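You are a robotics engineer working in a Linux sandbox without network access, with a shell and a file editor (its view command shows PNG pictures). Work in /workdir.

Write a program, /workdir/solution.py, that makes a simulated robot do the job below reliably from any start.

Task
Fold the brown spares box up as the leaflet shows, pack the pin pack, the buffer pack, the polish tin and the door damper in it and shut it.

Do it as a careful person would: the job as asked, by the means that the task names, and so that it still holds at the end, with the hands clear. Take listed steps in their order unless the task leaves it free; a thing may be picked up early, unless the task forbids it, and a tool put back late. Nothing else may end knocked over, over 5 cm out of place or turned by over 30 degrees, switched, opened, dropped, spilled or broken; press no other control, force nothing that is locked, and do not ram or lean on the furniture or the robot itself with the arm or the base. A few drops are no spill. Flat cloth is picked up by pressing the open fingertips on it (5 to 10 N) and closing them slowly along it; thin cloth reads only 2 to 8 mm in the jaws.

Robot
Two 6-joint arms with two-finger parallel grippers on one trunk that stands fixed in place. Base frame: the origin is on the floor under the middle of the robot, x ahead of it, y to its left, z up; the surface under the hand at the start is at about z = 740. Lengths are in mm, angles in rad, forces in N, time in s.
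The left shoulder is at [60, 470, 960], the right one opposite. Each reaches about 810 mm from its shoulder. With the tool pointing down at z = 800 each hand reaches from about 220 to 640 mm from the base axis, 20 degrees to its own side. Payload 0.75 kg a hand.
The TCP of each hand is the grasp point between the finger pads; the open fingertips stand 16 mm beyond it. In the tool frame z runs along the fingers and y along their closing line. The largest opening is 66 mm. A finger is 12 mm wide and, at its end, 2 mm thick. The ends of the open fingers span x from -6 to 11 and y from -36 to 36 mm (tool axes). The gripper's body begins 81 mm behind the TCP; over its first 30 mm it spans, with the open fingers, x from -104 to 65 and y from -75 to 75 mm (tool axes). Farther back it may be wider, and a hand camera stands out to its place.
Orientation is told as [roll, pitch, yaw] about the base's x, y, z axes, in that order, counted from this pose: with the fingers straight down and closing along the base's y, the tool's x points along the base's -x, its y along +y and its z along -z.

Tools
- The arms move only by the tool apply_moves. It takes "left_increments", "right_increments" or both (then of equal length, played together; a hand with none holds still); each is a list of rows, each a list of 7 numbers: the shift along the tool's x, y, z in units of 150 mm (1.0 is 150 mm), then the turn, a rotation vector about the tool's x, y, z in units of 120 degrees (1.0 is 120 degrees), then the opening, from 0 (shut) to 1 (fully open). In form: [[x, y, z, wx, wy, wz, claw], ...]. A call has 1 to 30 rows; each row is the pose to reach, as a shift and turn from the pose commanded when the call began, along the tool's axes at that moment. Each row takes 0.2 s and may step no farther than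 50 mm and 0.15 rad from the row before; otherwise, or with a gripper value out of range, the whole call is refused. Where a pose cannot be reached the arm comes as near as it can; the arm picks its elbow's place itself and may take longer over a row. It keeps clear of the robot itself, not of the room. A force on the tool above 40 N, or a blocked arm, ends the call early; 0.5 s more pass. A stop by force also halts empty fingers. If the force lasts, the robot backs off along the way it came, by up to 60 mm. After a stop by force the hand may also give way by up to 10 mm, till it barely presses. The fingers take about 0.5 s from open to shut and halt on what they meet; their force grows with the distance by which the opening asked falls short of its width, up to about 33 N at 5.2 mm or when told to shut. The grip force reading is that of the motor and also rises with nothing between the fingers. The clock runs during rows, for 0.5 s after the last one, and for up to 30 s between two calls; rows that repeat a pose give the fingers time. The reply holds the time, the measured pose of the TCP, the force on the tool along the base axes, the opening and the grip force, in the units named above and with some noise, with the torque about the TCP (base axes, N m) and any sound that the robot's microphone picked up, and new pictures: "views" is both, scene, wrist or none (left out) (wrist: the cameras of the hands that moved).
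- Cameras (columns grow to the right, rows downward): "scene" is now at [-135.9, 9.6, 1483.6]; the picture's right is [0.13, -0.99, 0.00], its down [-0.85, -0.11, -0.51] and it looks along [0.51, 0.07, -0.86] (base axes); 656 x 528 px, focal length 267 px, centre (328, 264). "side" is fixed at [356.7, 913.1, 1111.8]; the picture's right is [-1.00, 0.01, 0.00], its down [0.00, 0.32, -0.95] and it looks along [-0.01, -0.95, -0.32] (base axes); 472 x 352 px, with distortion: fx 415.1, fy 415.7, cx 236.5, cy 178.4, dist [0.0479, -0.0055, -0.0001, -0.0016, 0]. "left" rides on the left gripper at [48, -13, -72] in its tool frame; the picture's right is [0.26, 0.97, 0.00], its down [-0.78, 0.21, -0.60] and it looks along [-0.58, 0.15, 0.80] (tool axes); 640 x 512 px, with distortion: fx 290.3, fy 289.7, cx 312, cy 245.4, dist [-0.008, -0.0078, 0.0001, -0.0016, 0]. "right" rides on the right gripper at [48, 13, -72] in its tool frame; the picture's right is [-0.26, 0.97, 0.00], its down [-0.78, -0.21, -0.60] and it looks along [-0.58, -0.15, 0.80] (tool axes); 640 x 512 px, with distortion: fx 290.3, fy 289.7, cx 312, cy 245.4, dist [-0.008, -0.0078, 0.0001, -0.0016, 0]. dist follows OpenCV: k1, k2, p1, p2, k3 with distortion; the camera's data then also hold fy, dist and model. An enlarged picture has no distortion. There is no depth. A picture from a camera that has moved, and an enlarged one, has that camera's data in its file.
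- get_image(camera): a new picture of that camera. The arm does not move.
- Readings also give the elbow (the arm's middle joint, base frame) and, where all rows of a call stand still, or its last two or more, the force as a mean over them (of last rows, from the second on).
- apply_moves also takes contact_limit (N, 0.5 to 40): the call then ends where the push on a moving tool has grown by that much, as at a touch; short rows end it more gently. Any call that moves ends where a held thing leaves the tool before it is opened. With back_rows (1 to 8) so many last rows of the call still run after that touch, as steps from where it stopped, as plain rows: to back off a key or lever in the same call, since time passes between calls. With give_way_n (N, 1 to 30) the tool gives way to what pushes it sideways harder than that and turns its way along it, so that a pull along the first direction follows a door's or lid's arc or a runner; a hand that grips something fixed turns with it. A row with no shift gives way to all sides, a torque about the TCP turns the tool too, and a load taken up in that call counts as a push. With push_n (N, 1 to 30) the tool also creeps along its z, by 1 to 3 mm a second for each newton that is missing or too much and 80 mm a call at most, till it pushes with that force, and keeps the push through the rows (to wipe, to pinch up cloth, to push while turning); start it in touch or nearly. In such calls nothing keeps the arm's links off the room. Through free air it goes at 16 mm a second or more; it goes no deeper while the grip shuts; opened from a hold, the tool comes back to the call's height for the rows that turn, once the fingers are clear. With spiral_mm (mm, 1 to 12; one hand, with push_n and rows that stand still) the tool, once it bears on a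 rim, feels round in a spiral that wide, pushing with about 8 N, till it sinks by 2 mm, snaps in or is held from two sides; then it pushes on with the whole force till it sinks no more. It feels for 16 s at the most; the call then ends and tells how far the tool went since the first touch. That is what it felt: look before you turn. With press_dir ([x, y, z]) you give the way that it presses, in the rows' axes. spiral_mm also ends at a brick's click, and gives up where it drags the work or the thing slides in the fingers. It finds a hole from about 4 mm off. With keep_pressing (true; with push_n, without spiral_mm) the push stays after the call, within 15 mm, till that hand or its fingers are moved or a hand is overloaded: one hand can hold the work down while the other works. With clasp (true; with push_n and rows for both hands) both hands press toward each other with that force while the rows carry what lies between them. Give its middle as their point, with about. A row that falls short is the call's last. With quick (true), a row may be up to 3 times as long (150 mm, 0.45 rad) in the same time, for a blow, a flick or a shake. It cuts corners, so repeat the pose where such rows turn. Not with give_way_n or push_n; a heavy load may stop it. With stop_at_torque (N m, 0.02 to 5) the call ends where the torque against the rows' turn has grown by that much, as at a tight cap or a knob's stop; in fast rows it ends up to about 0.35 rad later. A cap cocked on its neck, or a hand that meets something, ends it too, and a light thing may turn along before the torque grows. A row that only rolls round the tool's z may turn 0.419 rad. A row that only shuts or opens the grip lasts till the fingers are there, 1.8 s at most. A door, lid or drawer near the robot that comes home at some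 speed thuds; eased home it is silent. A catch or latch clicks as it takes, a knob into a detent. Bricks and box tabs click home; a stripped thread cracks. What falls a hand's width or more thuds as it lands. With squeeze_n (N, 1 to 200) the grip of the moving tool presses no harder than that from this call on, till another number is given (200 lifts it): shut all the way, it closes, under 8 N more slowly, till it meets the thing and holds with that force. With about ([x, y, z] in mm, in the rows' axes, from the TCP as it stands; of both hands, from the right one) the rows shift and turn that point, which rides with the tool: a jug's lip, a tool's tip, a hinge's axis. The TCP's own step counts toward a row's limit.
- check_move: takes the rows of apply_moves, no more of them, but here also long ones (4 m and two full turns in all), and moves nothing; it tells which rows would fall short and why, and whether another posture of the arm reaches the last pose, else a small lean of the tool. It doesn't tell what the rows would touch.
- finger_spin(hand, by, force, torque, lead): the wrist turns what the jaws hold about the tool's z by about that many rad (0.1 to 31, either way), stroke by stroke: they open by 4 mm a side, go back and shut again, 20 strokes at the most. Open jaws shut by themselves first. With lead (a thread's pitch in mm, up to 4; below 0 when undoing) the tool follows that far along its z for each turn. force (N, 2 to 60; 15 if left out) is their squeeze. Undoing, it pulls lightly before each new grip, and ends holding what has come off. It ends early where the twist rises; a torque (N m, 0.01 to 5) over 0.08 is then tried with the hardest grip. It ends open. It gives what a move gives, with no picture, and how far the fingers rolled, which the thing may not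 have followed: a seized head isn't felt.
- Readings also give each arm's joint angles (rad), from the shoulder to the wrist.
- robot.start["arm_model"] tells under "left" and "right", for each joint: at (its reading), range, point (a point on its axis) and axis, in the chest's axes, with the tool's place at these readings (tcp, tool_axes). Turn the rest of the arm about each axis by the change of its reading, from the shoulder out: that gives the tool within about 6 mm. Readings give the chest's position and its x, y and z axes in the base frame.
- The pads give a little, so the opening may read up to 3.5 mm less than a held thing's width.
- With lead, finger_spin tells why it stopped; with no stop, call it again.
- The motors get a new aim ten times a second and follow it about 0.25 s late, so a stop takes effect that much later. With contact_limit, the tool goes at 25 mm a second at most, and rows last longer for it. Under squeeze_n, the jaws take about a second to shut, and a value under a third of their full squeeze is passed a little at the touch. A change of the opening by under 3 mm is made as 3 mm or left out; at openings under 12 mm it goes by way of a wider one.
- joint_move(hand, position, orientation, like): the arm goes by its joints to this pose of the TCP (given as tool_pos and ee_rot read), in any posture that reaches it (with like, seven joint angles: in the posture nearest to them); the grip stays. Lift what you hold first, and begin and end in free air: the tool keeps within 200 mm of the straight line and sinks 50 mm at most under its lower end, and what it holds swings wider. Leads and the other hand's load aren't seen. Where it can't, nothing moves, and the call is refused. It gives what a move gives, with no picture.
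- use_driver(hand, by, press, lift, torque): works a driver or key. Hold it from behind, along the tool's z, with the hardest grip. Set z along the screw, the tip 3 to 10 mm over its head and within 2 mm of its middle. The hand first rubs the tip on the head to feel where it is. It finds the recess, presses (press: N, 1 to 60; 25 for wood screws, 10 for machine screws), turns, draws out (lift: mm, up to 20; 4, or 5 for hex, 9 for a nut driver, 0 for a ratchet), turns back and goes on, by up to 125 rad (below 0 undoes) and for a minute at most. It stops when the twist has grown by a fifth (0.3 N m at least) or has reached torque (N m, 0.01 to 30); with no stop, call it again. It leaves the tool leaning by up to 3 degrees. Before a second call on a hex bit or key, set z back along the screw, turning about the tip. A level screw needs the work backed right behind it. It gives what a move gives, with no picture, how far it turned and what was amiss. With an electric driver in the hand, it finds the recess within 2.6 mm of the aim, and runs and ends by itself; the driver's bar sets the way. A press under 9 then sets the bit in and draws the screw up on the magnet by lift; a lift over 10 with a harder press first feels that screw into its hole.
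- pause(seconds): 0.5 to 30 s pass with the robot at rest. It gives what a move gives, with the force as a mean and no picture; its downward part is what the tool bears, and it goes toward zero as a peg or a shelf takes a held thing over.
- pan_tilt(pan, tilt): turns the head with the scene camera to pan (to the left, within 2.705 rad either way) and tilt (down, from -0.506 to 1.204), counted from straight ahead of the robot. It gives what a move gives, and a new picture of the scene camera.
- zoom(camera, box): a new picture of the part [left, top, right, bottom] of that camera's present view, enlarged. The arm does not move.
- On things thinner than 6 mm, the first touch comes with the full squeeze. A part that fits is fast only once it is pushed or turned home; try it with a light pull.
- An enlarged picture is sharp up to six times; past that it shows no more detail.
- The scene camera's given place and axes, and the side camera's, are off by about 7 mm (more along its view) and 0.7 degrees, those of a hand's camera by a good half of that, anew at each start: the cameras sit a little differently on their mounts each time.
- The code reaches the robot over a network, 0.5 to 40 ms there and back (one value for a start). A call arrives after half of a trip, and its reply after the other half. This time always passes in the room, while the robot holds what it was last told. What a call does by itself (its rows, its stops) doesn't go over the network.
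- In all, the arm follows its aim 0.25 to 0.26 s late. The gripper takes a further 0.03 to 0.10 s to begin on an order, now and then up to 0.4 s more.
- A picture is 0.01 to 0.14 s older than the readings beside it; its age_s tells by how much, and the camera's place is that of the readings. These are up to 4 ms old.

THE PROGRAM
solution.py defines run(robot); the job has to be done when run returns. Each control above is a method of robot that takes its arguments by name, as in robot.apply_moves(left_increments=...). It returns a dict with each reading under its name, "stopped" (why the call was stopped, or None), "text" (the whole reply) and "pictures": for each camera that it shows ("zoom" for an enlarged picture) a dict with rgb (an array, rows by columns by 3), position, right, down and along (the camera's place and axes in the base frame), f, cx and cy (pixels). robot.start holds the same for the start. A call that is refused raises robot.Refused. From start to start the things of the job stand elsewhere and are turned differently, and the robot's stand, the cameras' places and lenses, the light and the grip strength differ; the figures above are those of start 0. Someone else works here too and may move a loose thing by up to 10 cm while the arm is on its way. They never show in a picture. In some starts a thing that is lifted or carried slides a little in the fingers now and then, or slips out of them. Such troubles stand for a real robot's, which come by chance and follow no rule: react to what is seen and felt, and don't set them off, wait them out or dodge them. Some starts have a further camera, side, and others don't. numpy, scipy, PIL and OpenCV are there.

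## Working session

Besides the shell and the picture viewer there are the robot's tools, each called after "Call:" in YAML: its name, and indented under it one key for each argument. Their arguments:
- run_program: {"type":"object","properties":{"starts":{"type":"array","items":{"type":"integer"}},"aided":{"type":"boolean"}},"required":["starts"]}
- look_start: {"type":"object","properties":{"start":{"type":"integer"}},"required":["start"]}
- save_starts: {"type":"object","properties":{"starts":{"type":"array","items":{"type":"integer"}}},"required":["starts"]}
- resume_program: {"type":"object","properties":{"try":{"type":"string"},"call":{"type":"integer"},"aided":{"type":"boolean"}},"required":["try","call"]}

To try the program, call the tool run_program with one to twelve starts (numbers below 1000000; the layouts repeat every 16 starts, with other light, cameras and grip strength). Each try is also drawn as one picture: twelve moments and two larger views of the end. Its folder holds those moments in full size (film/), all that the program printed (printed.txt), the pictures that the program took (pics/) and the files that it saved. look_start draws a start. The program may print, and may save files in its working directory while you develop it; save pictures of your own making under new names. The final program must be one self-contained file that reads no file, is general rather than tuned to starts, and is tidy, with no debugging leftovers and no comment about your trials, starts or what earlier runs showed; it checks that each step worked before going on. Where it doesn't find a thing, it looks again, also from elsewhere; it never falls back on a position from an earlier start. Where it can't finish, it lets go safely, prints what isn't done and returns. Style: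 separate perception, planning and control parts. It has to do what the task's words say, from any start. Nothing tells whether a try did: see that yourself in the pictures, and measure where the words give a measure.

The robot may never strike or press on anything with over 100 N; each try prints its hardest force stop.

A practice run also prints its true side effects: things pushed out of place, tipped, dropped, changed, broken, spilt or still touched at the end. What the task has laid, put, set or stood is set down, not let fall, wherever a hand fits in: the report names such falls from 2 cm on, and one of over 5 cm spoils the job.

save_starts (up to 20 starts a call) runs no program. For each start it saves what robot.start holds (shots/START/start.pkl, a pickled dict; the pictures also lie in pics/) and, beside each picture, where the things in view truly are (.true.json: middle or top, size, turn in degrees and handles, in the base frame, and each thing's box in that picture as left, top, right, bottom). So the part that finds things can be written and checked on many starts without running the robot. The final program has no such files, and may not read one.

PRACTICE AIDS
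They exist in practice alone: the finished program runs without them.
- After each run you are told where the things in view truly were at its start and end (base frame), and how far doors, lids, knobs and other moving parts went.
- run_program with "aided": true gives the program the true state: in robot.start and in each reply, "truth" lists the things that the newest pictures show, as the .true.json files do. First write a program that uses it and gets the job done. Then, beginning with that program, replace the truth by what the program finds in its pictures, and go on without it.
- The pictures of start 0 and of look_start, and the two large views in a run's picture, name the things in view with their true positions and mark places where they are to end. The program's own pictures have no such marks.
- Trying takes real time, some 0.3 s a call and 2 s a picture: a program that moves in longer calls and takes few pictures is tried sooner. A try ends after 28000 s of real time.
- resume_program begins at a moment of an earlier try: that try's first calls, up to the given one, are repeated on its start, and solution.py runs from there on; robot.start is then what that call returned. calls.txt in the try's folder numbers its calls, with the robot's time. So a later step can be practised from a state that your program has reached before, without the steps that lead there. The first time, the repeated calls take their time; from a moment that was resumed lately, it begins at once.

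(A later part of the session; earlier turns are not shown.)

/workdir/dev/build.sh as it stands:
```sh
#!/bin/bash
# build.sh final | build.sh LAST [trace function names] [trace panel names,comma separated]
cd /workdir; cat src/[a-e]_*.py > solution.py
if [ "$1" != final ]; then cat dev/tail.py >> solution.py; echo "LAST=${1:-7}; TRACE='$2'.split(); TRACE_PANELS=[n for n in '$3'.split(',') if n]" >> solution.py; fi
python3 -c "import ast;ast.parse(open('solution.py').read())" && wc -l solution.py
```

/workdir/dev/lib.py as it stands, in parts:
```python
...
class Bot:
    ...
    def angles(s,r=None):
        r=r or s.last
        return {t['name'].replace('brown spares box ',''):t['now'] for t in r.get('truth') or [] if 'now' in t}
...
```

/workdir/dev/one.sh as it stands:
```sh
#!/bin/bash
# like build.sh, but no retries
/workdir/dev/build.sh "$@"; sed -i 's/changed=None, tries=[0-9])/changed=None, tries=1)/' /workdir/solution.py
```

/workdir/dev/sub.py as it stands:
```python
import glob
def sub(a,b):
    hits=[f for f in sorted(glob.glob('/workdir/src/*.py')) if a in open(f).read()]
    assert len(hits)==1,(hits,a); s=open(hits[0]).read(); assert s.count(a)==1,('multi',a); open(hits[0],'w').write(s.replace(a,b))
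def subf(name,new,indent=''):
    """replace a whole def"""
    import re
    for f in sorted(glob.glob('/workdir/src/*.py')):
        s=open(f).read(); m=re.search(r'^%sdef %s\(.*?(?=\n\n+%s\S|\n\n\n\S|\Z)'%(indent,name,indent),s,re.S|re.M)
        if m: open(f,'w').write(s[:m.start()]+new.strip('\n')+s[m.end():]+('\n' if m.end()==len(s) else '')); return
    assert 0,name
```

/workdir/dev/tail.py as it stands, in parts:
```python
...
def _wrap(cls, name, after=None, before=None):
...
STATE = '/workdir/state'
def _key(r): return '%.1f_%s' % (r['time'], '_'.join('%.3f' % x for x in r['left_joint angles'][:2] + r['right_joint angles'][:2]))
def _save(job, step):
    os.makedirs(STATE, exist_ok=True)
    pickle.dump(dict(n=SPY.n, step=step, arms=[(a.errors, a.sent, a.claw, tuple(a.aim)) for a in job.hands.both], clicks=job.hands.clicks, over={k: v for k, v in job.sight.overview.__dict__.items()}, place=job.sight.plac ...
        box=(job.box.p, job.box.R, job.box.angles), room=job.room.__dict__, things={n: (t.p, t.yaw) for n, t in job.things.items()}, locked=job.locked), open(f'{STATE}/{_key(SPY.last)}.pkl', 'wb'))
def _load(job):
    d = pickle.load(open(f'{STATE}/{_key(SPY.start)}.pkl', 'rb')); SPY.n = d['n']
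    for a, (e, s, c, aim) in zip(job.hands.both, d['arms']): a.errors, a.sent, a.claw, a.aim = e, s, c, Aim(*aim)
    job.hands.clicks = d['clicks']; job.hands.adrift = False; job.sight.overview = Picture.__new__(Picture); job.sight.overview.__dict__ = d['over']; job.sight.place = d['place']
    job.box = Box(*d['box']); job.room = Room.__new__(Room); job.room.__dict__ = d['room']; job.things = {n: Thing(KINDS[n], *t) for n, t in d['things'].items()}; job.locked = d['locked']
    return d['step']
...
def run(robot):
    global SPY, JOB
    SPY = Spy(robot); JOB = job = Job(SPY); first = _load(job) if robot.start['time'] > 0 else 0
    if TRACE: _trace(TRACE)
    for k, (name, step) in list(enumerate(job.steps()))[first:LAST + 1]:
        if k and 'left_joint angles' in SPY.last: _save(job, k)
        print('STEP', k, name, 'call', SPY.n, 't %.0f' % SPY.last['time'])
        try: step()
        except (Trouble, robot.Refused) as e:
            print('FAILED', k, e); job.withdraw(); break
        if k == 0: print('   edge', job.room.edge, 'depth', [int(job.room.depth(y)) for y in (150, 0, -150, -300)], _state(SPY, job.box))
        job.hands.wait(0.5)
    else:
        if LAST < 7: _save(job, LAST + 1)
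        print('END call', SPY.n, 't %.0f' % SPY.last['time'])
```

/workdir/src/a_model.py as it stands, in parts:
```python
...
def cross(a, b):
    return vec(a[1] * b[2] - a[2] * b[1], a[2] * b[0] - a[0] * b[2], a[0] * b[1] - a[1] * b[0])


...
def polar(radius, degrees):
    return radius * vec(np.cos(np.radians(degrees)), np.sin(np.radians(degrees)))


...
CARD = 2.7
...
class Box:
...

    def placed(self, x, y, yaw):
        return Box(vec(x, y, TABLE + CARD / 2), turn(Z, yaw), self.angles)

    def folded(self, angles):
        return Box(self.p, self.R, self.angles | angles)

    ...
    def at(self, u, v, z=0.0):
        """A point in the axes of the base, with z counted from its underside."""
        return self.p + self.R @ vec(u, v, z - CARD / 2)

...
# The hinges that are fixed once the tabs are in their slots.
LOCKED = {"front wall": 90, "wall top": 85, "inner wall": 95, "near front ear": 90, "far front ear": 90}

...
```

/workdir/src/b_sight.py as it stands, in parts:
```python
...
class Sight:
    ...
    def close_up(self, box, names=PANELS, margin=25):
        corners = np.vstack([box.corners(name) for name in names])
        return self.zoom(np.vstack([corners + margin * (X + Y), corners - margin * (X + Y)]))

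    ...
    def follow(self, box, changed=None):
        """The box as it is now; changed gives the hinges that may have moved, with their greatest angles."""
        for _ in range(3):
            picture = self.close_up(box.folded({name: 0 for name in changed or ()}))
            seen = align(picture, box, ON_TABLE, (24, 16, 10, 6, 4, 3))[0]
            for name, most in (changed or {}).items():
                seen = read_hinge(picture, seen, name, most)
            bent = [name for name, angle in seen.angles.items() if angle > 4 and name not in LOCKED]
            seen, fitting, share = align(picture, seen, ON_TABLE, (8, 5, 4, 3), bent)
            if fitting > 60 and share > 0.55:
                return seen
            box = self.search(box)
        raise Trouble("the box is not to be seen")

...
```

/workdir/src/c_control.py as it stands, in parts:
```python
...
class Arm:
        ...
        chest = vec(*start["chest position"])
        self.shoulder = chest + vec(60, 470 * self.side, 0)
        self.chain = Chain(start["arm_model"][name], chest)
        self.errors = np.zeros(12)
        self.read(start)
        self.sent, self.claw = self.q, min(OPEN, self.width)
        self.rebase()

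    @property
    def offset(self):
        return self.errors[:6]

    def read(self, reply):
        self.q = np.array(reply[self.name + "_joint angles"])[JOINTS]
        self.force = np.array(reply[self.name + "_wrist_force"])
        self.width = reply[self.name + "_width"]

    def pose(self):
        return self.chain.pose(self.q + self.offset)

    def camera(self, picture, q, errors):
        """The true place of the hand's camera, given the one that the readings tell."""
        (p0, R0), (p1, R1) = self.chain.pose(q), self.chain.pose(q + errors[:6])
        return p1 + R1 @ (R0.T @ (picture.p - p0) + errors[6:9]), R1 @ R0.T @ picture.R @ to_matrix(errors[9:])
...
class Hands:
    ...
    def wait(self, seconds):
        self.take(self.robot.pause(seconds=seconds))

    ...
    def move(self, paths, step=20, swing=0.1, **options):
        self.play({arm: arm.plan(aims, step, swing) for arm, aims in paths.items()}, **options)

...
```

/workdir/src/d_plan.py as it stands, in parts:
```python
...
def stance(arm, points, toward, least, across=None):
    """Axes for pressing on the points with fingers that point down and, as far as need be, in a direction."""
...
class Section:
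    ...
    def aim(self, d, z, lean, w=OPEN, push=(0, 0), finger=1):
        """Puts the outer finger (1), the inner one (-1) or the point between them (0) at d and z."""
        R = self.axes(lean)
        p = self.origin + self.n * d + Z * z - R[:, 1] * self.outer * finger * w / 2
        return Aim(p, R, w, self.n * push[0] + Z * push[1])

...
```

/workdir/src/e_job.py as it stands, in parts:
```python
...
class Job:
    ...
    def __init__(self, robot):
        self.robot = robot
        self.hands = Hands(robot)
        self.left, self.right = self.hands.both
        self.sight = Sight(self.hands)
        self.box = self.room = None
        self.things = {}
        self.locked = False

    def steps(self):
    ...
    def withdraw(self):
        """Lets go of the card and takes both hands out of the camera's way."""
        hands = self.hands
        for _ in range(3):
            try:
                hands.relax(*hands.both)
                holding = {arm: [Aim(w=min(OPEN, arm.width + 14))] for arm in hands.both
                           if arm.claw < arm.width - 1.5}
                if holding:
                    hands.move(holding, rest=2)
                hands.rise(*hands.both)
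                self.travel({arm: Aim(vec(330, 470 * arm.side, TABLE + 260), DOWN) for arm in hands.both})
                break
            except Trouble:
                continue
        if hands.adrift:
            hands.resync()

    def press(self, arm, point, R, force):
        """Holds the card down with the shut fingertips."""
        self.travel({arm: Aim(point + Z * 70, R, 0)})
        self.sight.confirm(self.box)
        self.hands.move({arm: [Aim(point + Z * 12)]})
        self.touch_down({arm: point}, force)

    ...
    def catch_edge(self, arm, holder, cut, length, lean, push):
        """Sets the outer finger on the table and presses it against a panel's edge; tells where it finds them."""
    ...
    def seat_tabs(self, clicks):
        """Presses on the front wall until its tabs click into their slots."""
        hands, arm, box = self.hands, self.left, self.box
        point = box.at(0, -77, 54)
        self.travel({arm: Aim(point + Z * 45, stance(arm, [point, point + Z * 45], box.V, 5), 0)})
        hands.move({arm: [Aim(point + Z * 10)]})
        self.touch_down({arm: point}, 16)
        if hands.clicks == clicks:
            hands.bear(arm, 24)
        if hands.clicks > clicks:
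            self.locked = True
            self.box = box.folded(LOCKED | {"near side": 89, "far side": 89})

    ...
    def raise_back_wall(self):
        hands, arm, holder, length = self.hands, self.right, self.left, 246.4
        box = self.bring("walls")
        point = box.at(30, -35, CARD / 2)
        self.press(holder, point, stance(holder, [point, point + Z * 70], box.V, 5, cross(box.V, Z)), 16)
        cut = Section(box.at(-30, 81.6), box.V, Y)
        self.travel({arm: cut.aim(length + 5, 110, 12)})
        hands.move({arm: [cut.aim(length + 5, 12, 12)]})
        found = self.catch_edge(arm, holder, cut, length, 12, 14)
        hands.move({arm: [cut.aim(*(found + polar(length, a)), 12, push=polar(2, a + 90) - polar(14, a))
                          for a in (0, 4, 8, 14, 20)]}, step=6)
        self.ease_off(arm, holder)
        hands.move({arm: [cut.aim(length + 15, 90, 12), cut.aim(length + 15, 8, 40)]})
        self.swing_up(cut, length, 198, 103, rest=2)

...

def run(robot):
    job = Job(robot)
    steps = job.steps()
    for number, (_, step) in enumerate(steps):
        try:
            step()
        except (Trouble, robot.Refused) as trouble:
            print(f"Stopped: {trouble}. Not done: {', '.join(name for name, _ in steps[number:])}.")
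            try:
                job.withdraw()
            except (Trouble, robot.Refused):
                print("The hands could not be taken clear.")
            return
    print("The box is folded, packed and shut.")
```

Call:
resume_program:
  try: "053_start0"
  call: 369
  aided: true

```text
start 0: the program ran to its end; ended at 644 s after 37 calls; force stops 0; side effects: none; picture: runs/055_start0/film.png
truly, at the start (base frame, mm): brown spares box middle [424.0, -42.0, 741.0], turned -151.0 degrees; pin pack middle [620.0, 323.0, 750.0], turned -163.0 degrees; brown spares box inside top [425.0, -44.0, 743.0], turned -151.0 degrees; buffer pack middle [471.0, 300.0, 749.0], turned -161.0 degrees; polish tin middle [359.0, 349.0, 749.0], turned -180.0 degrees; door damper middle [298.0, 216.0, 748.0], turned -108.0 degrees; brown spares box right front ear middle [265.0, -7.0, 741.0], turned to -0.0 degrees (shut 90.0, open 0.0); brown spares box front wall middle [373.0, 52.0, 741.0], turned to -0.0 degrees (shut 90.0, open 0.0); brown spares box wall top middle [359.0, 77.0, 741.0], turned to -0.0 degrees (shut 90.0, open 0.0); brown spares box right side middle [317.0, -101.0, 741.0], turned to 0.0 degrees (shut 90.0, open 0.0); brown spares box inner wall middle [345.0, 102.0, 741.0], turned to -0.0 degrees (shut 90.0, open 0.0); brown spares box right back ear middle [368.0, -195.0, 741.0], turned to 0.0 degrees (shut 90.0, open 0.0); brown spares box left front ear middle [480.0, 111.0, 741.0], turned to -0.0 degrees (shut 90.0, open 0.0); brown spares box back wall middle [476.0, -136.0, 741.0], turned to -0.0 degrees (shut 90.0, open 0.0); brown spares box left side middle [531.0, 16.0, 741.0], turned to 0.0 degrees (shut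 90.0, open 0.0); brown spares box left back ear middle [582.0, -77.0, 741.0], turned to 0.0 degrees (shut 90.0, open 0.0)
truly, at the end (base frame, mm): brown spares box middle [395.0, -58.0, 742.0], turned -179.0 degrees; pin pack middle [620.0, 323.0, 750.0], turned -163.0 degrees; brown spares box inside top [395.0, -60.0, 743.0], turned -179.0 degrees; buffer pack middle [471.0, 300.0, 749.0], turned -161.0 degrees; polish tin middle [359.0, 349.0, 749.0], turned -180.0 degrees; door damper middle [298.0, 216.0, 748.0], turned -108.0 degrees; brown spares box lid flap middle [401.0, -365.0, 742.0], turned to 0.8 degrees (shut 90.0, open 0.0); brown spares box right lid wing middle [288.0, -273.0, 742.0], turned to 0.0 degrees (shut 90.0, open 0.0); brown spares box lid middle [399.0, -268.0, 741.0], turned to 0.0 degrees (shut 90.0, open 0.0); brown spares box left lid wing middle [511.0, -269.0, 742.0], turned to 0.0 degrees (shut 90.0, open 0.0); brown spares box back wall middle [397.0, -166.0, 741.0], turned to -0.0 degrees (shut 90.0, open 0.0); brown spares box right back ear middle [328.0, -138.0, 768.0], turned to 90.1 degrees (shut 90.0, open 0.0); brown spares box left back ear middle [465.0, -133.0, 767.0], turned to 95.3 degrees (shut 90.0, open 0.0)
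truly, parts that move: brown spares box right front ear turns from 90 (shut) to 0 (open) degrees: -0 at the start, -0 to 89.6 on the way, 89.6 at the end; brown spares box front wall turns from 90 (shut) to 0 (open) degrees: -0 at the start, -0 to 89.5 on the way, 89.5 at the end; brown spares box wall top turns from 90 (shut) to 0 (open) degrees: -0 at the start, -0 to 84.3 on the way, 84.3 at the end; brown spares box right side turns from 90 (shut) to 0 (open) degrees: 0 at the start, 0 to 88.9 on the way, 88.9 at the end; brown spares box inner wall turns from 90 (shut) to 0 (open) degrees: -0 at the start, -0 to 94.9 on the way, 94.9 at the end; brown spares box right back ear turns from 90 (shut) to 0 (open) degrees: 0 at the start, 0 to 90.1 on the way, 90.1 at the end; brown spares box left front ear turns from 90 (shut) to 0 (open) degrees: -0 at the start, -0 to -0 on the way, -0 at the end; brown spares box back wall turns from 90 (shut) to 0 (open) degrees: -0 at the start, -0 to -0 on the way, -0 at the end
STEP 4 fold the back wall up call 369 t 587
      #375 touch_dow:1203 BW 0 li -0 | l(29 -32 3) F(1 -1 12) w0 | 398 -67 -179
      #380 raise_bac:1577 li -0 fl 0 | r(-34 300 20) F(-1 0 1) w66 | 398 -67 -179
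      #386 catch_edg:1394 li 0 fl -0 | r(-29 300 7) F(2 0 13) w66 | 398 -67 -179
      #390 catch_edg:1397 li 0 fl -0 | r(-31 299 7) F(6 18 14) w66 l(29 -31 3) F(0 -8 8) w0 | 398 -67 -179
      #392 raise_bac:1579 li 12 fl 2 | r(-29 274 92) F(0 4 -1) w66 | 395 -58 -179
      #395 raise_bac:1582 BW 0 li -0 fl 1 | r(-29 317 30) F(3 -1 1) w66 | 395 -58 -179
      #397 swing_up:1589 BW 0 li -0 | r(-30 192 166) F(1 0 -2) w66 | 395 -58 -179
      #399 swing_up:1592 BW 0 li -0 | r(-30 6 204) F(4 4 -1) w66 | 395 -58 -179
      #401 swing_up:1594 BW 0 fl 1 | r(-29 294 187) F(0 0 -3) w66 | 395 -58 -179
   #405 see (395,-58,181) err(0,0,-0) FW 92 top 84 IW 96 ns 91 nbe 90 fs 91 fbe 93/95
FAILED 4 it did not work
```

```bash
cd /workdir
PYTHONPATH=dev python3 - <<'E'
from sub import *
sub('''        point = box.at(30, -35, CARD / 2)
        self.press(holder, point, stance(holder, [point, point + Z * 70], box.V, 5, cross(box.V, Z)), 16)''','''        point = box.at(30, -5, CARD / 2)
        self.press(holder, point, stance(holder, [point, point + Z * 70], box.V, 20, cross(box.V, Z)), 20)''')
sub('''        found = self.catch_edge(arm, holder, cut, length, 12, 14)
        hands.move({arm: [cut.aim(*(found + polar(length, a)), 12, push=polar(2, a + 90) - polar(14, a))
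                          for a in (0, 4, 8, 14, 20)]}, step=6)''','''        found = self.catch_edge(arm, holder, cut, length, 12, 13) + (51, 0)
        for a in (0, 5, 10, 16, 22, 28):
            hands.move({arm: [cut.aim(*(found + polar(length - 51, a)), 12, push=polar(2, a + 90) - polar(13, a))]}, step=6)''')
E
dev/one.sh 4 "raise_back_wall swing_up catch_edge" "back wall,lid,flap"
```

```text
1826 solution.py
```

Call:
resume_program:
  try: "053_start0"
  call: 369
  aided: true

```text
start 0: the program ran to its end; ended at 644 s after 44 calls; force stops 0; side effects: none; picture: runs/056_start0/film.png
truly, at the start (base frame, mm): brown spares box middle [424.0, -42.0, 741.0], turned -151.0 degrees; pin pack middle [620.0, 323.0, 750.0], turned -163.0 degrees; brown spares box inside top [425.0, -44.0, 743.0], turned -151.0 degrees; buffer pack middle [471.0, 300.0, 749.0], turned -161.0 degrees; polish tin middle [359.0, 349.0, 749.0], turned -180.0 degrees; door damper middle [298.0, 216.0, 748.0], turned -108.0 degrees; brown spares box right front ear middle [265.0, -7.0, 741.0], turned to -0.0 degrees (shut 90.0, open 0.0); brown spares box front wall middle [373.0, 52.0, 741.0], turned to -0.0 degrees (shut 90.0, open 0.0); brown spares box wall top middle [359.0, 77.0, 741.0], turned to -0.0 degrees (shut 90.0, open 0.0); brown spares box right side middle [317.0, -101.0, 741.0], turned to 0.0 degrees (shut 90.0, open 0.0); brown spares box inner wall middle [345.0, 102.0, 741.0], turned to -0.0 degrees (shut 90.0, open 0.0); brown spares box right back ear middle [368.0, -195.0, 741.0], turned to 0.0 degrees (shut 90.0, open 0.0); brown spares box left front ear middle [480.0, 111.0, 741.0], turned to -0.0 degrees (shut 90.0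, open 0.0); brown spares box back wall middle [476.0, -136.0, 741.0], turned to -0.0 degrees (shut 90.0, open 0.0); brown spares box left side middle [531.0, 16.0, 741.0], turned to 0.0 degrees (shut 90.0, open 0.0); brown spares box left back ear middle [582.0, -77.0, 741.0], turned to 0.0 degrees (shut 90.0, open 0.0)
truly, at the end (base frame, mm): brown spares box middle [398.0, -66.0, 741.0], turned -179.0 degrees; pin pack middle [620.0, 323.0, 750.0], turned -163.0 degrees; brown spares box inside top [398.0, -67.0, 743.0], turned -179.0 degrees; buffer pack middle [471.0, 300.0, 749.0], turned -161.0 degrees; polish tin middle [359.0, 349.0, 749.0], turned -180.0 degrees; door damper middle [298.0, 216.0, 748.0], turned -108.0 degrees; brown spares box lid flap middle [403.0, -318.0, 887.0], turned to 1.4 degrees (shut 90.0, open 0.0); brown spares box right lid wing middle [290.0, -251.0, 823.0], turned to 0.1 degrees (shut 90.0, open 0.0); brown spares box lid middle [401.0, -247.0, 821.0], turned to 10.0 degrees (shut 90.0, open 0.0); brown spares box left lid wing middle [513.0, -247.0, 823.0], turned to 0.1 degrees (shut 90.0, open 0.0); brown spares box back wall middle [400.0, -169.0, 755.0], turned to 32.6 degrees (shut 90.0, open 0.0); brown spares box right back ear middle [331.0, -145.0, 768.0], turned to 90.1 degrees (shut 90.0, open 0.0); brown spares box left back ear middle [468.0, -140.0, 767.0], turned to 95.3 degrees (shut 90.0, open 0.0)
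truly, parts that move: brown spares box right front ear turns from 90 (shut) to 0 (open) degrees: -0 at the start, -0 to 89.6 on the way, 89.6 at the end; brown spares box front wall turns from 90 (shut) to 0 (open) degrees: -0 at the start, -0 to 89.5 on the way, 89.5 at the end; brown spares box wall top turns from 90 (shut) to 0 (open) degrees: -0 at the start, -0 to 84.3 on the way, 84.3 at the end; brown spares box right side turns from 90 (shut) to 0 (open) degrees: 0 at the start, 0 to 88.9 on the way, 88.9 at the end; brown spares box inner wall turns from 90 (shut) to 0 (open) degrees: -0 at the start, -0 to 94.9 on the way, 94.9 at the end; brown spares box right back ear turns from 90 (shut) to 0 (open) degrees: 0 at the start, 0 to 90.1 on the way, 90.1 at the end; brown spares box left front ear turns from 90 (shut) to 0 (open) degrees: -0 at the start, -0 to -0 on the way, -0 at the end; brown spares box back wall turns from 90 (shut) to 0 (open) degrees: -0 at the start, -0 to 85.3 on the way, 32.6 at the end
STEP 4 fold the back wall up call 369 t 587
      #379 raise_bac:1577 BW 0 li -0 fl 0 | r(-32 300 20) F(-1 0 0) w66 | 398 -68 -179
      #383 catch_edg:1394 BW 0 li -0 fl 0 | r(-32 301 7) F(0 1 18) w66 | 398 -68 -179
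      #386 catch_edg:1397 BW 0 li 0 fl 0 | r(-31 300 7) F(-4 16 -2) w66 l(28 -1 4) F(1 -11 18) w0 | 398 -68 -179
      #388 raise_bac:1580 BW 0 li 0 fl 0 | r(-33 298 10) F(-4 11 -2) w66 | 398 -66 -179
      #390 raise_bac:1580 BW 2 li 4 fl 0 | r(-32 298 28) F(-1 11 -1) w66 | 398 -66 -179
      #392 raise_bac:1580 BW 3 li 7 fl 0 | r(-32 295 44) F(-1 10 -1) w66 | 398 -66 -179
      #394 raise_bac:1580 BW 4 li 12 fl 3 | r(-32 291 64) F(-2 11 0) w66 | 398 -66 -179
      #396 raise_bac:1580 BW 4 li 16 fl 5 | r(-32 285 82) F(-1 11 0) w66 | 398 -66 -179
      #398 raise_bac:1580 BW -0 li 28 fl 5 | r(-31 274 101) F(-2 9 0) w66 | 398 -66 -179
      #401 raise_bac:1582 BW -0 li 5 fl 1 | r(-29 317 31) F(3 0 1) w66 | 398 -66 -179
      #404 swing_up:1589 BW 27 li 26 fl 1 | r(-28 193 163) F(0 0 -4) w66 | 398 -66 -179
      #406 swing_up:1592 BW 85 li 25 fl 1 | r(-30 7 202) F(4 4 0) w66 | 398 -66 -179
      #408 swing_up:1594 BW 33 fl 1 | r(-27 294 187) F(0 0 -2) w66 | 398 -66 -179
   #412 see (398,-64,180) err(0,1,-1) FW 92 top 84 IW 96 BW 38/33 li 0/10 ns 91 nbe 90 fs 90 fbe 91/95
END call 413 t 644
```

```bash
cd /workdir
PYTHONPATH=dev python3 - <<'E'
from sub import *
sub('''        for a in (0, 5, 10, 16, 22, 28):
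            hands.move({arm: [cut.aim(*(found + polar(length - 51, a)), 12, push=polar(2, a + 90) - polar(13, a))]}, step=6)''','''        hands.move({arm: [cut.aim(*(found + polar(length - 51, a)), 12, push=polar(2, a + 90) - polar(13, a))
                          for a in (0, 5, 10, 16, 22, 27, 31)]}, step=6)''')
E
dev/one.sh 5
```

```text
1826 solution.py
```

Call:
resume_program:
  try: "056_start0"
  call: 413
  aided: true

```text
start 0: the program ran to its end; ended at 795 s after 105 calls; force stops 0; side effects: none; picture: runs/057_start0/film.png
truly, at the start (base frame, mm): brown spares box middle [424.0, -42.0, 741.0], turned -151.0 degrees; pin pack middle [620.0, 323.0, 750.0], turned -163.0 degrees; brown spares box inside top [425.0, -44.0, 743.0], turned -151.0 degrees; buffer pack middle [471.0, 300.0, 749.0], turned -161.0 degrees; polish tin middle [359.0, 349.0, 749.0], turned -180.0 degrees; door damper middle [298.0, 216.0, 748.0], turned -108.0 degrees; brown spares box right front ear middle [265.0, -7.0, 741.0], turned to -0.0 degrees (shut 90.0, open 0.0); brown spares box front wall middle [373.0, 52.0, 741.0], turned to -0.0 degrees (shut 90.0, open 0.0); brown spares box wall top middle [359.0, 77.0, 741.0], turned to -0.0 degrees (shut 90.0, open 0.0); brown spares box right side middle [317.0, -101.0, 741.0], turned to 0.0 degrees (shut 90.0, open 0.0); brown spares box inner wall middle [345.0, 102.0, 741.0], turned to -0.0 degrees (shut 90.0, open 0.0); brown spares box right back ear middle [368.0, -195.0, 741.0], turned to 0.0 degrees (shut 90.0, open 0.0); brown spares box left front ear middle [480.0, 111.0, 741.0], turned to -0.0 degrees (shut 90.0, open 0.0); brown spares box back wall middle [476.0, -136.0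, 741.0], turned to -0.0 degrees (shut 90.0, open 0.0); brown spares box left side middle [531.0, 16.0, 741.0], turned to 0.0 degrees (shut 90.0, open 0.0); brown spares box left back ear middle [582.0, -77.0, 741.0], turned to 0.0 degrees (shut 90.0, open 0.0)
truly, at the end (base frame, mm): brown spares box middle [366.0, 40.0, 741.0], turned -180.0 degrees; pin pack middle [403.0, 61.0, 753.0], turned -90.0 degrees; brown spares box inside top [366.0, 38.0, 743.0], turned -180.0 degrees; buffer pack middle [331.0, 61.0, 752.0], turned -90.0 degrees; polish tin middle [405.0, -2.0, 752.0], turned 105.0 degrees; door damper middle [327.0, 5.0, 751.0], turned -180.0 degrees; brown spares box lid flap middle [367.0, -216.0, 883.0], turned to 1.4 degrees (shut 90.0, open 0.0); brown spares box lid middle [367.0, -143.0, 819.0], turned to 9.6 degrees (shut 90.0, open 0.0); brown spares box right lid wing middle [255.0, -146.0, 821.0], turned to 0.1 degrees (shut 90.0, open 0.0); brown spares box left lid wing middle [478.0, -145.0, 821.0], turned to 0.1 degrees (shut 90.0, open 0.0); brown spares box wall top middle [366.0, 118.0, 793.0], turned to 83.6 degrees (shut 90.0, open 0.0); brown spares box front wall middle [366.0, 121.0, 767.0], turned to 89.5 degrees (shut 90.0, open 0.0); brown spares box inner wall middle [366.0, 114.0, 768.0], turned to 95.5 degrees (shut 90.0, open 0.0)
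truly, parts that move: brown spares box right front ear turns from 90 (shut) to 0 (open) degrees: -0 at the start, -0 to 89.6 on the way, 89.6 at the end; brown spares box front wall turns from 90 (shut) to 0 (open) degrees: -0 at the start, -0 to 89.6 on the way, 89.5 at the end; brown spares box wall top turns from 90 (shut) to 0 (open) degrees: -0 at the start, -0 to 84.3 on the way, 83.6 at the end; brown spares box right side turns from 90 (shut) to 0 (open) degrees: 0 at the start, 0 to 88.9 on the way, 88.9 at the end; brown spares box inner wall turns from 90 (shut) to 0 (open) degrees: -0 at the start, -0 to 96.3 on the way, 95.5 at the end; brown spares box right back ear turns from 90 (shut) to 0 (open) degrees: 0 at the start, 0 to 90.1 on the way, 90 at the end; brown spares box left front ear turns from 90 (shut) to 0 (open) degrees: -0 at the start, -0 to -0 on the way, -0 at the end; brown spares box back wall turns from 90 (shut) to 0 (open) degrees: -0 at the start, -0 to 85.3 on the way, 31.5 at the end
STEP 5 pack the things call 413 t 644
   #415 tow (398,-64,180)->(365,40)
   #428 carry l polish tin (361,347)->(404,-1) tilt 0 roll 0
   #450 carry l pin pack (624,320)->(404,61) tilt 0 roll 0
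   #475 carry l buffer pack (474,297)->(330,64) tilt 0 roll 0
   #495 carry l door damper (302,221)->(333,4) tilt 0 roll 0
END call 518 t 795
```

```bash
cd /workdir; ls runs/057_start0 runs/057_start0/film; dev/one.sh 6
```

```text
runs/057_start0:
calls.txt
film
film.png
follow0427.pkl
follow0448.pkl
follow0473.pkl
follow0493.pkl
follow0516.pkl
pics
printed.txt
solution.py

runs/057_start0/film:
00_585s.png
01_616s.png
02_616s.png
03_649s.png
04_649s.png
05_684s.png
06_684s.png
07_720s.png
08_720s.png
09_762s.png
10_762s.png
11_795s.png
1826 solution.py
```

Call:
resume_program:
  try: "057_start0"
  call: 518
  aided: true

```text
start 0: the program crashed; ended at 795 s after 0 calls; force stops 0; side effects: none; picture: runs/058_start0/film.png
truly, at the start (base frame, mm): brown spares box middle [424.0, -42.0, 741.0], turned -151.0 degrees; pin pack middle [620.0, 323.0, 750.0], turned -163.0 degrees; brown spares box inside top [425.0, -44.0, 743.0], turned -151.0 degrees; buffer pack middle [471.0, 300.0, 749.0], turned -161.0 degrees; polish tin middle [359.0, 349.0, 749.0], turned -180.0 degrees; door damper middle [298.0, 216.0, 748.0], turned -108.0 degrees; brown spares box right front ear middle [265.0, -7.0, 741.0], turned to -0.0 degrees (shut 90.0, open 0.0); brown spares box front wall middle [373.0, 52.0, 741.0], turned to -0.0 degrees (shut 90.0, open 0.0); brown spares box wall top middle [359.0, 77.0, 741.0], turned to -0.0 degrees (shut 90.0, open 0.0); brown spares box right side middle [317.0, -101.0, 741.0], turned to 0.0 degrees (shut 90.0, open 0.0); brown spares box inner wall middle [345.0, 102.0, 741.0], turned to -0.0 degrees (shut 90.0, open 0.0); brown spares box right back ear middle [368.0, -195.0, 741.0], turned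 to 0.0 degrees (shut 90.0, open 0.0); brown spares box left front ear middle [480.0, 111.0, 741.0], turned to -0.0 degrees (shut 90.0, open 0.0); brown spares box back wall middle [476.0, -136.0, 741.0], turned to -0.0 degrees (shut 90.0, open 0.0); brown spares box left side middle [531.0, 16.0, 741.0], turned to 0.0 degrees (shut 90.0, open 0.0); brown spares box left back ear middle [582.0, -77.0, 741.0], turned to 0.0 degrees (shut 90.0, open 0.0)
truly, at the end (base frame, mm): brown spares box middle [366.0, 40.0, 741.0], turned -180.0 degrees; pin pack middle [403.0, 62.0, 753.0], turned -90.0 degrees; brown spares box inside top [366.0, 38.0, 743.0], turned -180.0 degrees; buffer pack middle [331.0, 63.0, 752.0], turned -90.0 degrees; polish tin middle [406.0, -3.0, 752.0], turned 102.0 degrees; door damper middle [327.0, 4.0, 751.0], turned -179.0 degrees; brown spares box lid flap middle [367.0, -216.0, 883.0], turned to 1.4 degrees (shut 90.0, open 0.0); brown spares box lid middle [366.0, -143.0, 819.0], turned to 9.6 degrees (shut 90.0, open 0.0); brown spares box right lid wing middle [255.0, -146.0, 821.0], turned to 0.1 degrees (shut 90.0, open 0.0); brown spares box left lid wing middle [478.0, -145.0, 821.0], turned to 0.1 degrees (shut 90.0, open 0.0); brown spares box wall top middle [366.0, 118.0, 793.0], turned to 83.6 degrees (shut 90.0, open 0.0); brown spares box front wall middle [366.0, 121.0, 767.0], turned to 89.5 degrees (shut 90.0, open 0.0); brown spares box inner wall middle [366.0, 114.0, 768.0], turned to 95.5 degrees (shut 90.0, open 0.0)
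truly, parts that move: brown spares box right front ear turns from 90 (shut) to 0 (open) degrees: -0 at the start, -0 to -0 on the way, -0 at the end; brown spares box front wall turns from 90 (shut) to 0 (open) degrees: -0 at the start, -0 to 89.6 on the way, 89.5 at the end; brown spares box wall top turns from 90 (shut) to 0 (open) degrees: -0 at the start, -0 to 84.3 on the way, 83.6 at the end; brown spares box right side turns from 90 (shut) to 0 (open) degrees: 0 at the start, 0 to 88.9 on the way, 88.9 at the end; brown spares box inner wall turns from 90 (shut) to 0 (open) degrees: -0 at the start, -0 to 95.5 on the way, 95.5 at the end; brown spares box right back ear turns from 90 (shut) to 0 (open) degrees: 0 at the start, 0 to 90.1 on the way, 90 at the end; brown spares box left front ear turns from 90 (shut) to 0 (open) degrees: -0 at the start, -0 to -0 on the way, -0 at the end; brown spares box back wall turns from 90 (shut) to 0 (open) degrees: -0 at the start, -0 to 32.6 on the way, 31.5 at the end
Traceback (most recent call last):
  File "solution.py", line 1813, in run
    SPY = Spy(robot); JOB = job = Job(SPY); first = _load(job) if robot.start['time'] > 0 else 0
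                                                    ~~~~~^^^^^
  File "solution.py", line 1793, in _load
    d = pickle.load(open(f'{STATE}/{_key(SPY.start)}.pkl', 'rb')); SPY.n = d['n']
                    ~~~~^^^^^^^^^^^^^^^^^^^^^^^^^^^^^^^^^^^^^^^^
FileNotFoundError: [Errno 2] No such file or directory: '/workdir/state/794.9_-0.005_-0.269_0.024_-0.267.pkl'
```

```bash
cd /workdir; ls -lt state | head; tail -5 runs/057_start0/calls.txt
```

```text
total 32352
-rw-r--r-- 1 agent agent 5517551 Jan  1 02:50 795.4_-0.005_-0.271_0.024_-0.267.pkl
-rw-r--r-- 1 agent agent 5517551 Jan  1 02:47 643.7_-0.005_-0.267_0.026_-0.265.pkl
-rw-r--r-- 1 agent agent 5517531 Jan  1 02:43 587.0_-0.003_-0.262_0.019_-0.274.pkl
-rw-r--r-- 1 agent agent 5517501 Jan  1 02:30 474.7_0.003_-0.272_0.017_-0.262.pkl
-rw-r--r-- 1 agent agent 5517426 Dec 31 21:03 326.7_-0.007_-0.265_0.017_-0.271.pkl
-rw-r--r-- 1 agent agent 5517474 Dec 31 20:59 100.8_0.000_-0.278_0.000_-0.278.pkl
514 792.5 s apply_moves
515 793.8 s apply_moves
516 793.9 s zoom
517 794.1 s zoom
518 795.4 s pause
```

View /workdir/runs/057_start0/film.png

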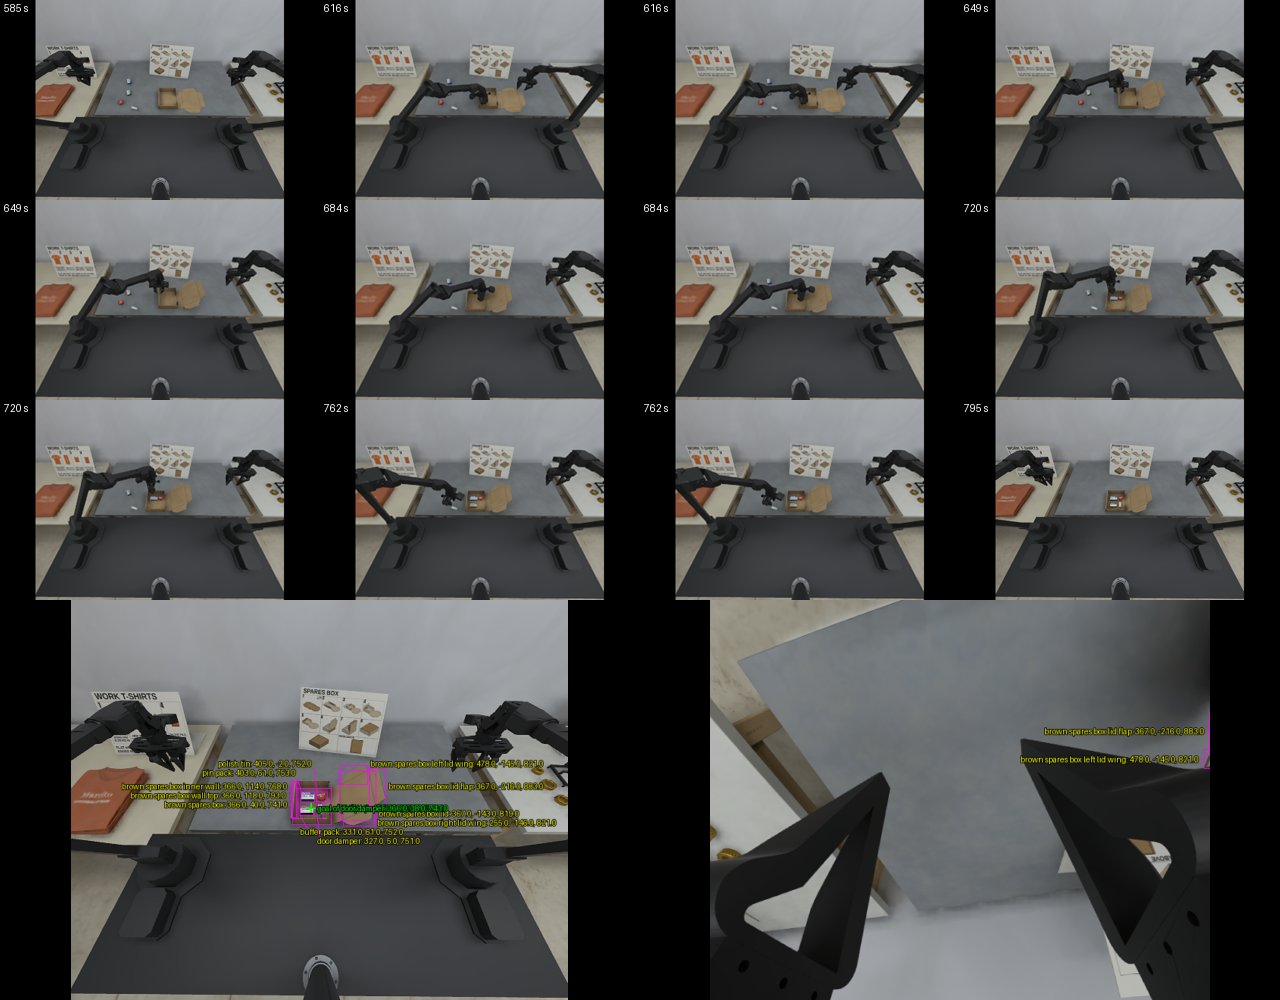

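```bash
cd /workdir; python3 - <<'E'
s=open('dev/tail.py').read()
s=s.replace('''def _key(r): return '%.1f_%s' % (r['time'], '_'.join('%.3f' % x for x in r['left_joint angles'][:2] + r['right_joint angles'][:2]))''','''def _key(r): return '%s_%.1f' % (os.getcwd().split('start')[-1], r['time'])
def _nearest(r):
    s = os.getcwd().split('start')[-1] + '_'
    return min((f for f in os.listdir(STATE) if f.startswith(s)), key=lambda f: abs(float(f[len(s):-4]) - r['time']))''')
s=s.replace('''open(f'{STATE}/{_key(SPY.start)}.pkl', 'rb')''','''open(f'{STATE}/{_nearest(SPY.start)}', 'rb')''')
s=s.replace("over={k: v for k, v in job.sight.overview.__dict__.items()}","over={k: (v if k != 'rgb' else np.zeros(v.shape, np.uint8)[..., :1]) for k, v in job.sight.overview.__dict__.items()}")
open('dev/tail.py','w').write(s)
E
cd state; for f in *.pkl; do mv "$f" "0_${f%%_*}.pkl"; done; ls; cd ..; dev/one.sh 6; df -h . | tail -1
```

```text
0_100.8.pkl
0_326.7.pkl
0_474.7.pkl
0_587.0.pkl
0_643.7.pkl
0_795.4.pkl
1829 solution.py
/dev/vda        252G  2.5G   79G   3% /
```

Call:
resume_program:
  try: "057_start0"
  call: 518
  aided: true

```text
start 0: the program ran to its end; ended at 1037 s after 130 calls; force stops 0; side effects: none; picture: runs/059_start0/film.png
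truly, at the start (base frame, mm): brown spares box middle [424.0, -42.0, 741.0], turned -151.0 degrees; pin pack middle [620.0, 323.0, 750.0], turned -163.0 degrees; brown spares box inside top [425.0, -44.0, 743.0], turned -151.0 degrees; buffer pack middle [471.0, 300.0, 749.0], turned -161.0 degrees; polish tin middle [359.0, 349.0, 749.0], turned -180.0 degrees; door damper middle [298.0, 216.0, 748.0], turned -108.0 degrees; brown spares box right front ear middle [265.0, -7.0, 741.0], turned to -0.0 degrees (shut 90.0, open 0.0); brown spares box front wall middle [373.0, 52.0, 741.0], turned to -0.0 degrees (shut 90.0, open 0.0); brown spares box wall top middle [359.0, 77.0, 741.0], turned to -0.0 degrees (shut 90.0, open 0.0); brown spares box right side middle [317.0, -101.0, 741.0], turned to 0.0 degrees (shut 90.0, open 0.0); brown spares box inner wall middle [345.0, 102.0, 741.0], turned to -0.0 degrees (shut 90.0, open 0.0); brown spares box right back ear middle [368.0, -195.0, 741.0], turned to 0.0 degrees (shut 90.0, open 0.0); brown spares box left front ear middle [480.0, 111.0, 741.0], turned to -0.0 degrees (shut 90.0, open 0.0); brown spares box back wall middle [476.0, -136.0, 741.0], turned to -0.0 degrees (shut 90.0, open 0.0); brown spares box left side middle [531.0, 16.0, 741.0], turned to 0.0 degrees (shut 90.0, open 0.0); brown spares box left back ear middle [582.0, -77.0, 741.0], turned to 0.0 degrees (shut 90.0, open 0.0)
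truly, at the end (base frame, mm): brown spares box middle [392.0, 125.0, 741.0], turned 180.0 degrees; pin pack middle [429.0, 146.0, 753.0], turned -91.0 degrees; brown spares box inside top [392.0, 123.0, 743.0], turned 180.0 degrees; buffer pack middle [357.0, 148.0, 752.0], turned -91.0 degrees; polish tin middle [431.0, 81.0, 752.0], turned 102.0 degrees; door damper middle [353.0, 89.0, 751.0], turned -179.0 degrees; brown spares box wall top middle [392.0, 203.0, 793.0], turned to 82.7 degrees (shut 90.0, open 0.0); brown spares box front wall middle [392.0, 206.0, 767.0], turned to 89.5 degrees (shut 90.0, open 0.0); brown spares box inner wall middle [392.0, 199.0, 768.0], turned to 96.5 degrees (shut 90.0, open 0.0); brown spares box lid flap middle [390.0, -171.0, 772.0], turned to 57.8 degrees (shut 90.0, open 0.0); brown spares box right side middle [295.0, 125.0, 767.0], turned to 88.8 degrees (shut 90.0, open 0.0)
truly, parts that move: brown spares box right front ear turns from 90 (shut) to 0 (open) degrees: -0 at the start, -0 to -0 on the way, -0 at the end; brown spares box front wall turns from 90 (shut) to 0 (open) degrees: -0 at the start, -0 to 89.7 on the way, 89.5 at the end; brown spares box wall top turns from 90 (shut) to 0 (open) degrees: -0 at the start, -0 to 83.7 on the way, 82.7 at the end; brown spares box right side turns from 90 (shut) to 0 (open) degrees: 0 at the start, 0 to 88.9 on the way, 88.8 at the end; brown spares box inner wall turns from 90 (shut) to 0 (open) degrees: -0 at the start, -0 to 97.3 on the way, 96.5 at the end; brown spares box right back ear turns from 90 (shut) to 0 (open) degrees: 0 at the start, 0 to 90 on the way, 90 at the end; brown spares box left front ear turns from 90 (shut) to 0 (open) degrees: -0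 at the start, -0 to -0 on the way, -0 at the end; brown spares box back wall turns from 90 (shut) to 0 (open) degrees: -0 at the start, -0 to 31.5 on the way, 1.1 at the end
STEP 6 fold the flap and the wings in call 518 t 795
   #518 tow (367,39,180)->(385,125)
   #563 see (376,124,182) err(1,0,-0) FW 92 top 84 IW 96 fl 57 ns 103/89 nbe 90 fs 90 fbe 92
   #605 see (380,124,182) err(1,0,-1) FW 92 top 84 IW 96 fl 57 ns 104/89 nbe 90 fs 90 fbe 92 fwg 103
   #605 tow (380,124,182)->(396,125)
   #647 see (393,124,179) err(1,0,-1) FW 92 top 84 IW 96 fl 55/58 ns 102/89 nbe 90 nwg 61 fs 90 fbe 91 fwg 100
FAILED 6 it did not work
```

```bash
cd /workdir
PYTHONPATH=dev python3 - <<'E'
from sub import *
sub('''LOCKED = {"front wall": 90, "wall top": 85, "inner wall": 95, "near front ear": 90, "far front ear": 90}''','''LOCKED = {"front wall": 90, "wall top": 85, "inner wall": 95, "near side": 89, "far side": 89,
          "near front ear": 90, "far front ear": 90}''')
sub('''    def placed(self, x, y, yaw):''','''    @property
    def locked(self):
        return LOCKED.items() <= self.angles.items()

    def moves(self, name):
        return not (self.locked and name in LOCKED)

    def placed(self, x, y, yaw):''')
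sub('''        for _ in range(3):
            picture = self.close_up(box.folded({name: 0 for name in changed or ()}))''','''        changed = {name: most for name, most in (changed or {}).items() if box.moves(name)}
        for _ in range(3):
            picture = self.close_up(box.folded(dict.fromkeys(changed, 0)))''')
sub('''            for name, most in (changed or {}).items():
                seen =''','''            for name, most in changed.items():
                seen =''')
sub('''if angle > 4 and name not in LOCKED]''','''if angle > 4 and box.moves(name)]''')
sub('''        self.locked = False
''','')
sub('''            self.locked = True
            self.box = box.folded(LOCKED | {"near side": 89, "far side": 89})''','''            self.box = box.folded(LOCKED)''')
import re
p='src/e_job.py'; s=open(p).read(); s=s.replace('self.locked','self.box.locked'); open(p,'w').write(s)
s=open('dev/tail.py').read()
s=s.replace(", locked=job.locked)", ", locked=job.box.locked)").replace("; job.locked = d['locked']", "\n    if d['locked']: job.box = job.box.folded(LOCKED)")
s=s.replace('''def run(robot):
    global SPY, JOB''','''def _mark(job, *a):
    if job.box is not None and MARKS: job.hands.wait(0.5); _save(job, STEP); print('   mark', SPY.n, *a)
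for _n in ('fold_side', 'fold_ear', 'fold_flap', 'fold_wing', 'shut_lid', 'roll_front_wall'):
    _wrap(Job, _n, before=_mark)
MARKS = True
def run(robot):
    global SPY, JOB, STEP''').replace("        print('STEP', k,","        STEP = k; print('STEP', k,")
open('dev/tail.py','w').write(s)
E
grep -n "locked" src/*.py dev/dry.py | cut -c1-150; dev/one.sh 6 "crease raise_panel catch_edge" "near wing,far wing,flap"
```

```text
src/a_model.py:161:    def locked(self):
src/a_model.py:165:        return not (self.locked and name in LOCKED)
src/e_job.py:153:        return self.box.locked and lies_inside(self.box, self.things[name])
src/e_job.py:171:                elif self.box.locked:
src/e_job.py:390:        self.persist(lambda: self.box.locked, self.roll_front_wall,
dev/dry.py:40:            if not job.locked or n not in LOCKED: box=box.folded({n:{'flap':55,'back wall':max(30,box.angles['back wall']),'lid':max(12,
1842 solution.py
```

```bash
cd /workdir; sed -i 's/job.locked/job.box.locked/g' dev/dry.py; sed -n 1,80p dev/dry.py | cut -c1-260
```

```text
"""Kinematic dry run of the whole job on the 16 layouts, without the simulator."""
import sys,pickle,json,glob,time
src=''.join(open(f).read() for f in sorted(glob.glob('/workdir/src/[a-e]_*.py'))); exec(compile(src,'solution.py','exec'))
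import traceback
class Rb:
    Refused=KeyError
def layout(s):
    T={}
    for f in glob.glob(f'/workdir/shots/{s}/pics/*.true.json'):
        d=json.load(open(f)); d=d if isinstance(d,list) else d.get('things',d)
        for t in d: T[t['name']]=t
    return T
def room_of(s):
    import os
    f=f'/workdir/runs/045_start{s}/'
    if os.path.exists(f):
        d=pickle.load(open(f+'data.pkl','rb')); l,r,place,p,yaw=pickle.load(open(f+'cal.pkl','rb')); return Room(Picture(d['table'],place),FLAT.placed(*p[:2],yaw))
    r=room_of(3); r.standing[:]=False; r.to_standing[:]=999; return r
def dry(s):
    rb=Rb(); rb.start=pickle.load(open(f'/workdir/shots/{s}/start.pkl','rb')); job=Job(rb); T=layout(s); b=T['brown spares box']; H=job.hands; log=[]; calls=[0]
    job.box=FLAT.placed(*b['centre'][:2],b['yaw']); job.room=room_of(s); job.things={n:Thing(KINDS[n],vec(*T[n]['centre'][:2],TABLE),T[n]['yaw']) for n in KINDS}
    def play(scripts,rest=0,**o):
        calls[0]+=1; fr=sys._getframe(2); fr=fr.f_back if fr.f_code.co_name in('travel','rise') else fr; at='%s:%d'%(fr.f_code.co_name,fr.f_lineno)
        for a,rows in scripts.items():
            for q,w in rows:
                p,R=a.chain.pose(q); hull=p+HAND@R.T
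                if (q<a.chain.limits[0]+.03).any() or (q>a.chain.limits[1]-.03).any(): log.append('LIMIT %s %s j%s'%(a.name[0],at,[(int(j),int(np.sign(q[j]))) for j in np.flatnonzero((q<a.chain.limits[0]+.03)|(q>a.chain.limits[1]-.03))]))
                if ((hull[:,0]<170)&(hull[:,2]<835)).any(): log.append('PLATE %s %s'%(a.name[0],at))
                if job.room.to_standing[PLAN.index(hull-np.outer(hull[:,2]-TABLE,X/4))][hull[:,2]<1000].min(initial=9)<1: log.append('LEAFLET %s %s'%(a.name[0],at))
            a.sent,a.claw=rows[-1]; a.q=a.joints(a.aim.p,a.aim.R,a.sent); a.width=a.claw if a.claw else held[0]; a.force=-a.aim.F
    held=[5]
    H.play=play; H.settle=lambda *a,**k:0; H.wait=lambda s:0; H.resync=lambda:0
    def bear(arm,force,tries=0): arm.aim=arm.aim._replace(F=-force*Z); H.clicks+=1
    H.bear=bear
    job.sight.confirm=lambda b:0; job.find=lambda wanted=():0; job.sight.from_hand=lambda a:0
    globals()['find_things']=lambda p,r:job.things
    def follow(box,changed=None):
        for n in changed or ():
            if n in ('back wall','lid') and len(changed)>2: continue
            if not job.box.locked or n not in LOCKED: box=box.folded({n:{'flap':55,'back wall':max(30,box.angles['back wall']),'lid':max(12,box.angles['lid'])}.get(n,100 if 'wing' in n else 84)})
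        return box
    job.sight.follow=follow
    def spy(name,after):
        f=getattr(job,name)
        def g(*a,**k):
            if name=='carry': held[0]=job.things[a[1]].kind.width; src=job.things[a[1]].p
            try: f(*a,**k)
            except Trouble as e: log.append('TROUBLE %s %s'%(e,[x.name+str(x.lineno) for x in traceback.extract_tb(e.__traceback__)][1:4])); raise
            finally: held[0]=5
            after(*a,**k)
        setattr(job,name,g)
    def dragged(goal):
        st,sp=plan_drag(H.both,job.room,job.box,goal); job.box=st; log.append('drag%d(%d,%d)'%(len(sp),*st.p[:2]))
    def towed(goal):
        old=job.box; job.things={n:t._replace(p=goal.at(*old.local(t.p))) if job.packed(n) else t for n,t in job.things.items()}; job.box=goal; log.append('tow(%d,%d)'%tuple(goal.p[:2]))
    spy('drag',dragged); spy('tow',towed)
    spy('carry',lambda arm,n,take,lay,place,height: log.append('%s:%s%s t%.0f r%.0f'%(arm.name[0],n[:3],'(%d,%d)'%tuple(place.p[:2]) if height<60 else '',np.degrees(np.arccos(-take[2,2])),abs(np.degrees(np.arcsin(take[2,1]))))))
    for n in ('fold_side','fold_ear','roll_front_wall','raise_back_wall','fold_flap','fold_wing','shut_lid','set_aside'): spy(n,lambda *a:0)
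    job.withdraw()
    try:
        for name,step in job.steps()[1:]: step()
    except Trouble as e: log.append('FAILED '+name+str(e))
    print(s,calls,'; '.join(dict.fromkeys(log)),flush=True)
for s in map(int,sys.argv[1:]): dry(s)
```

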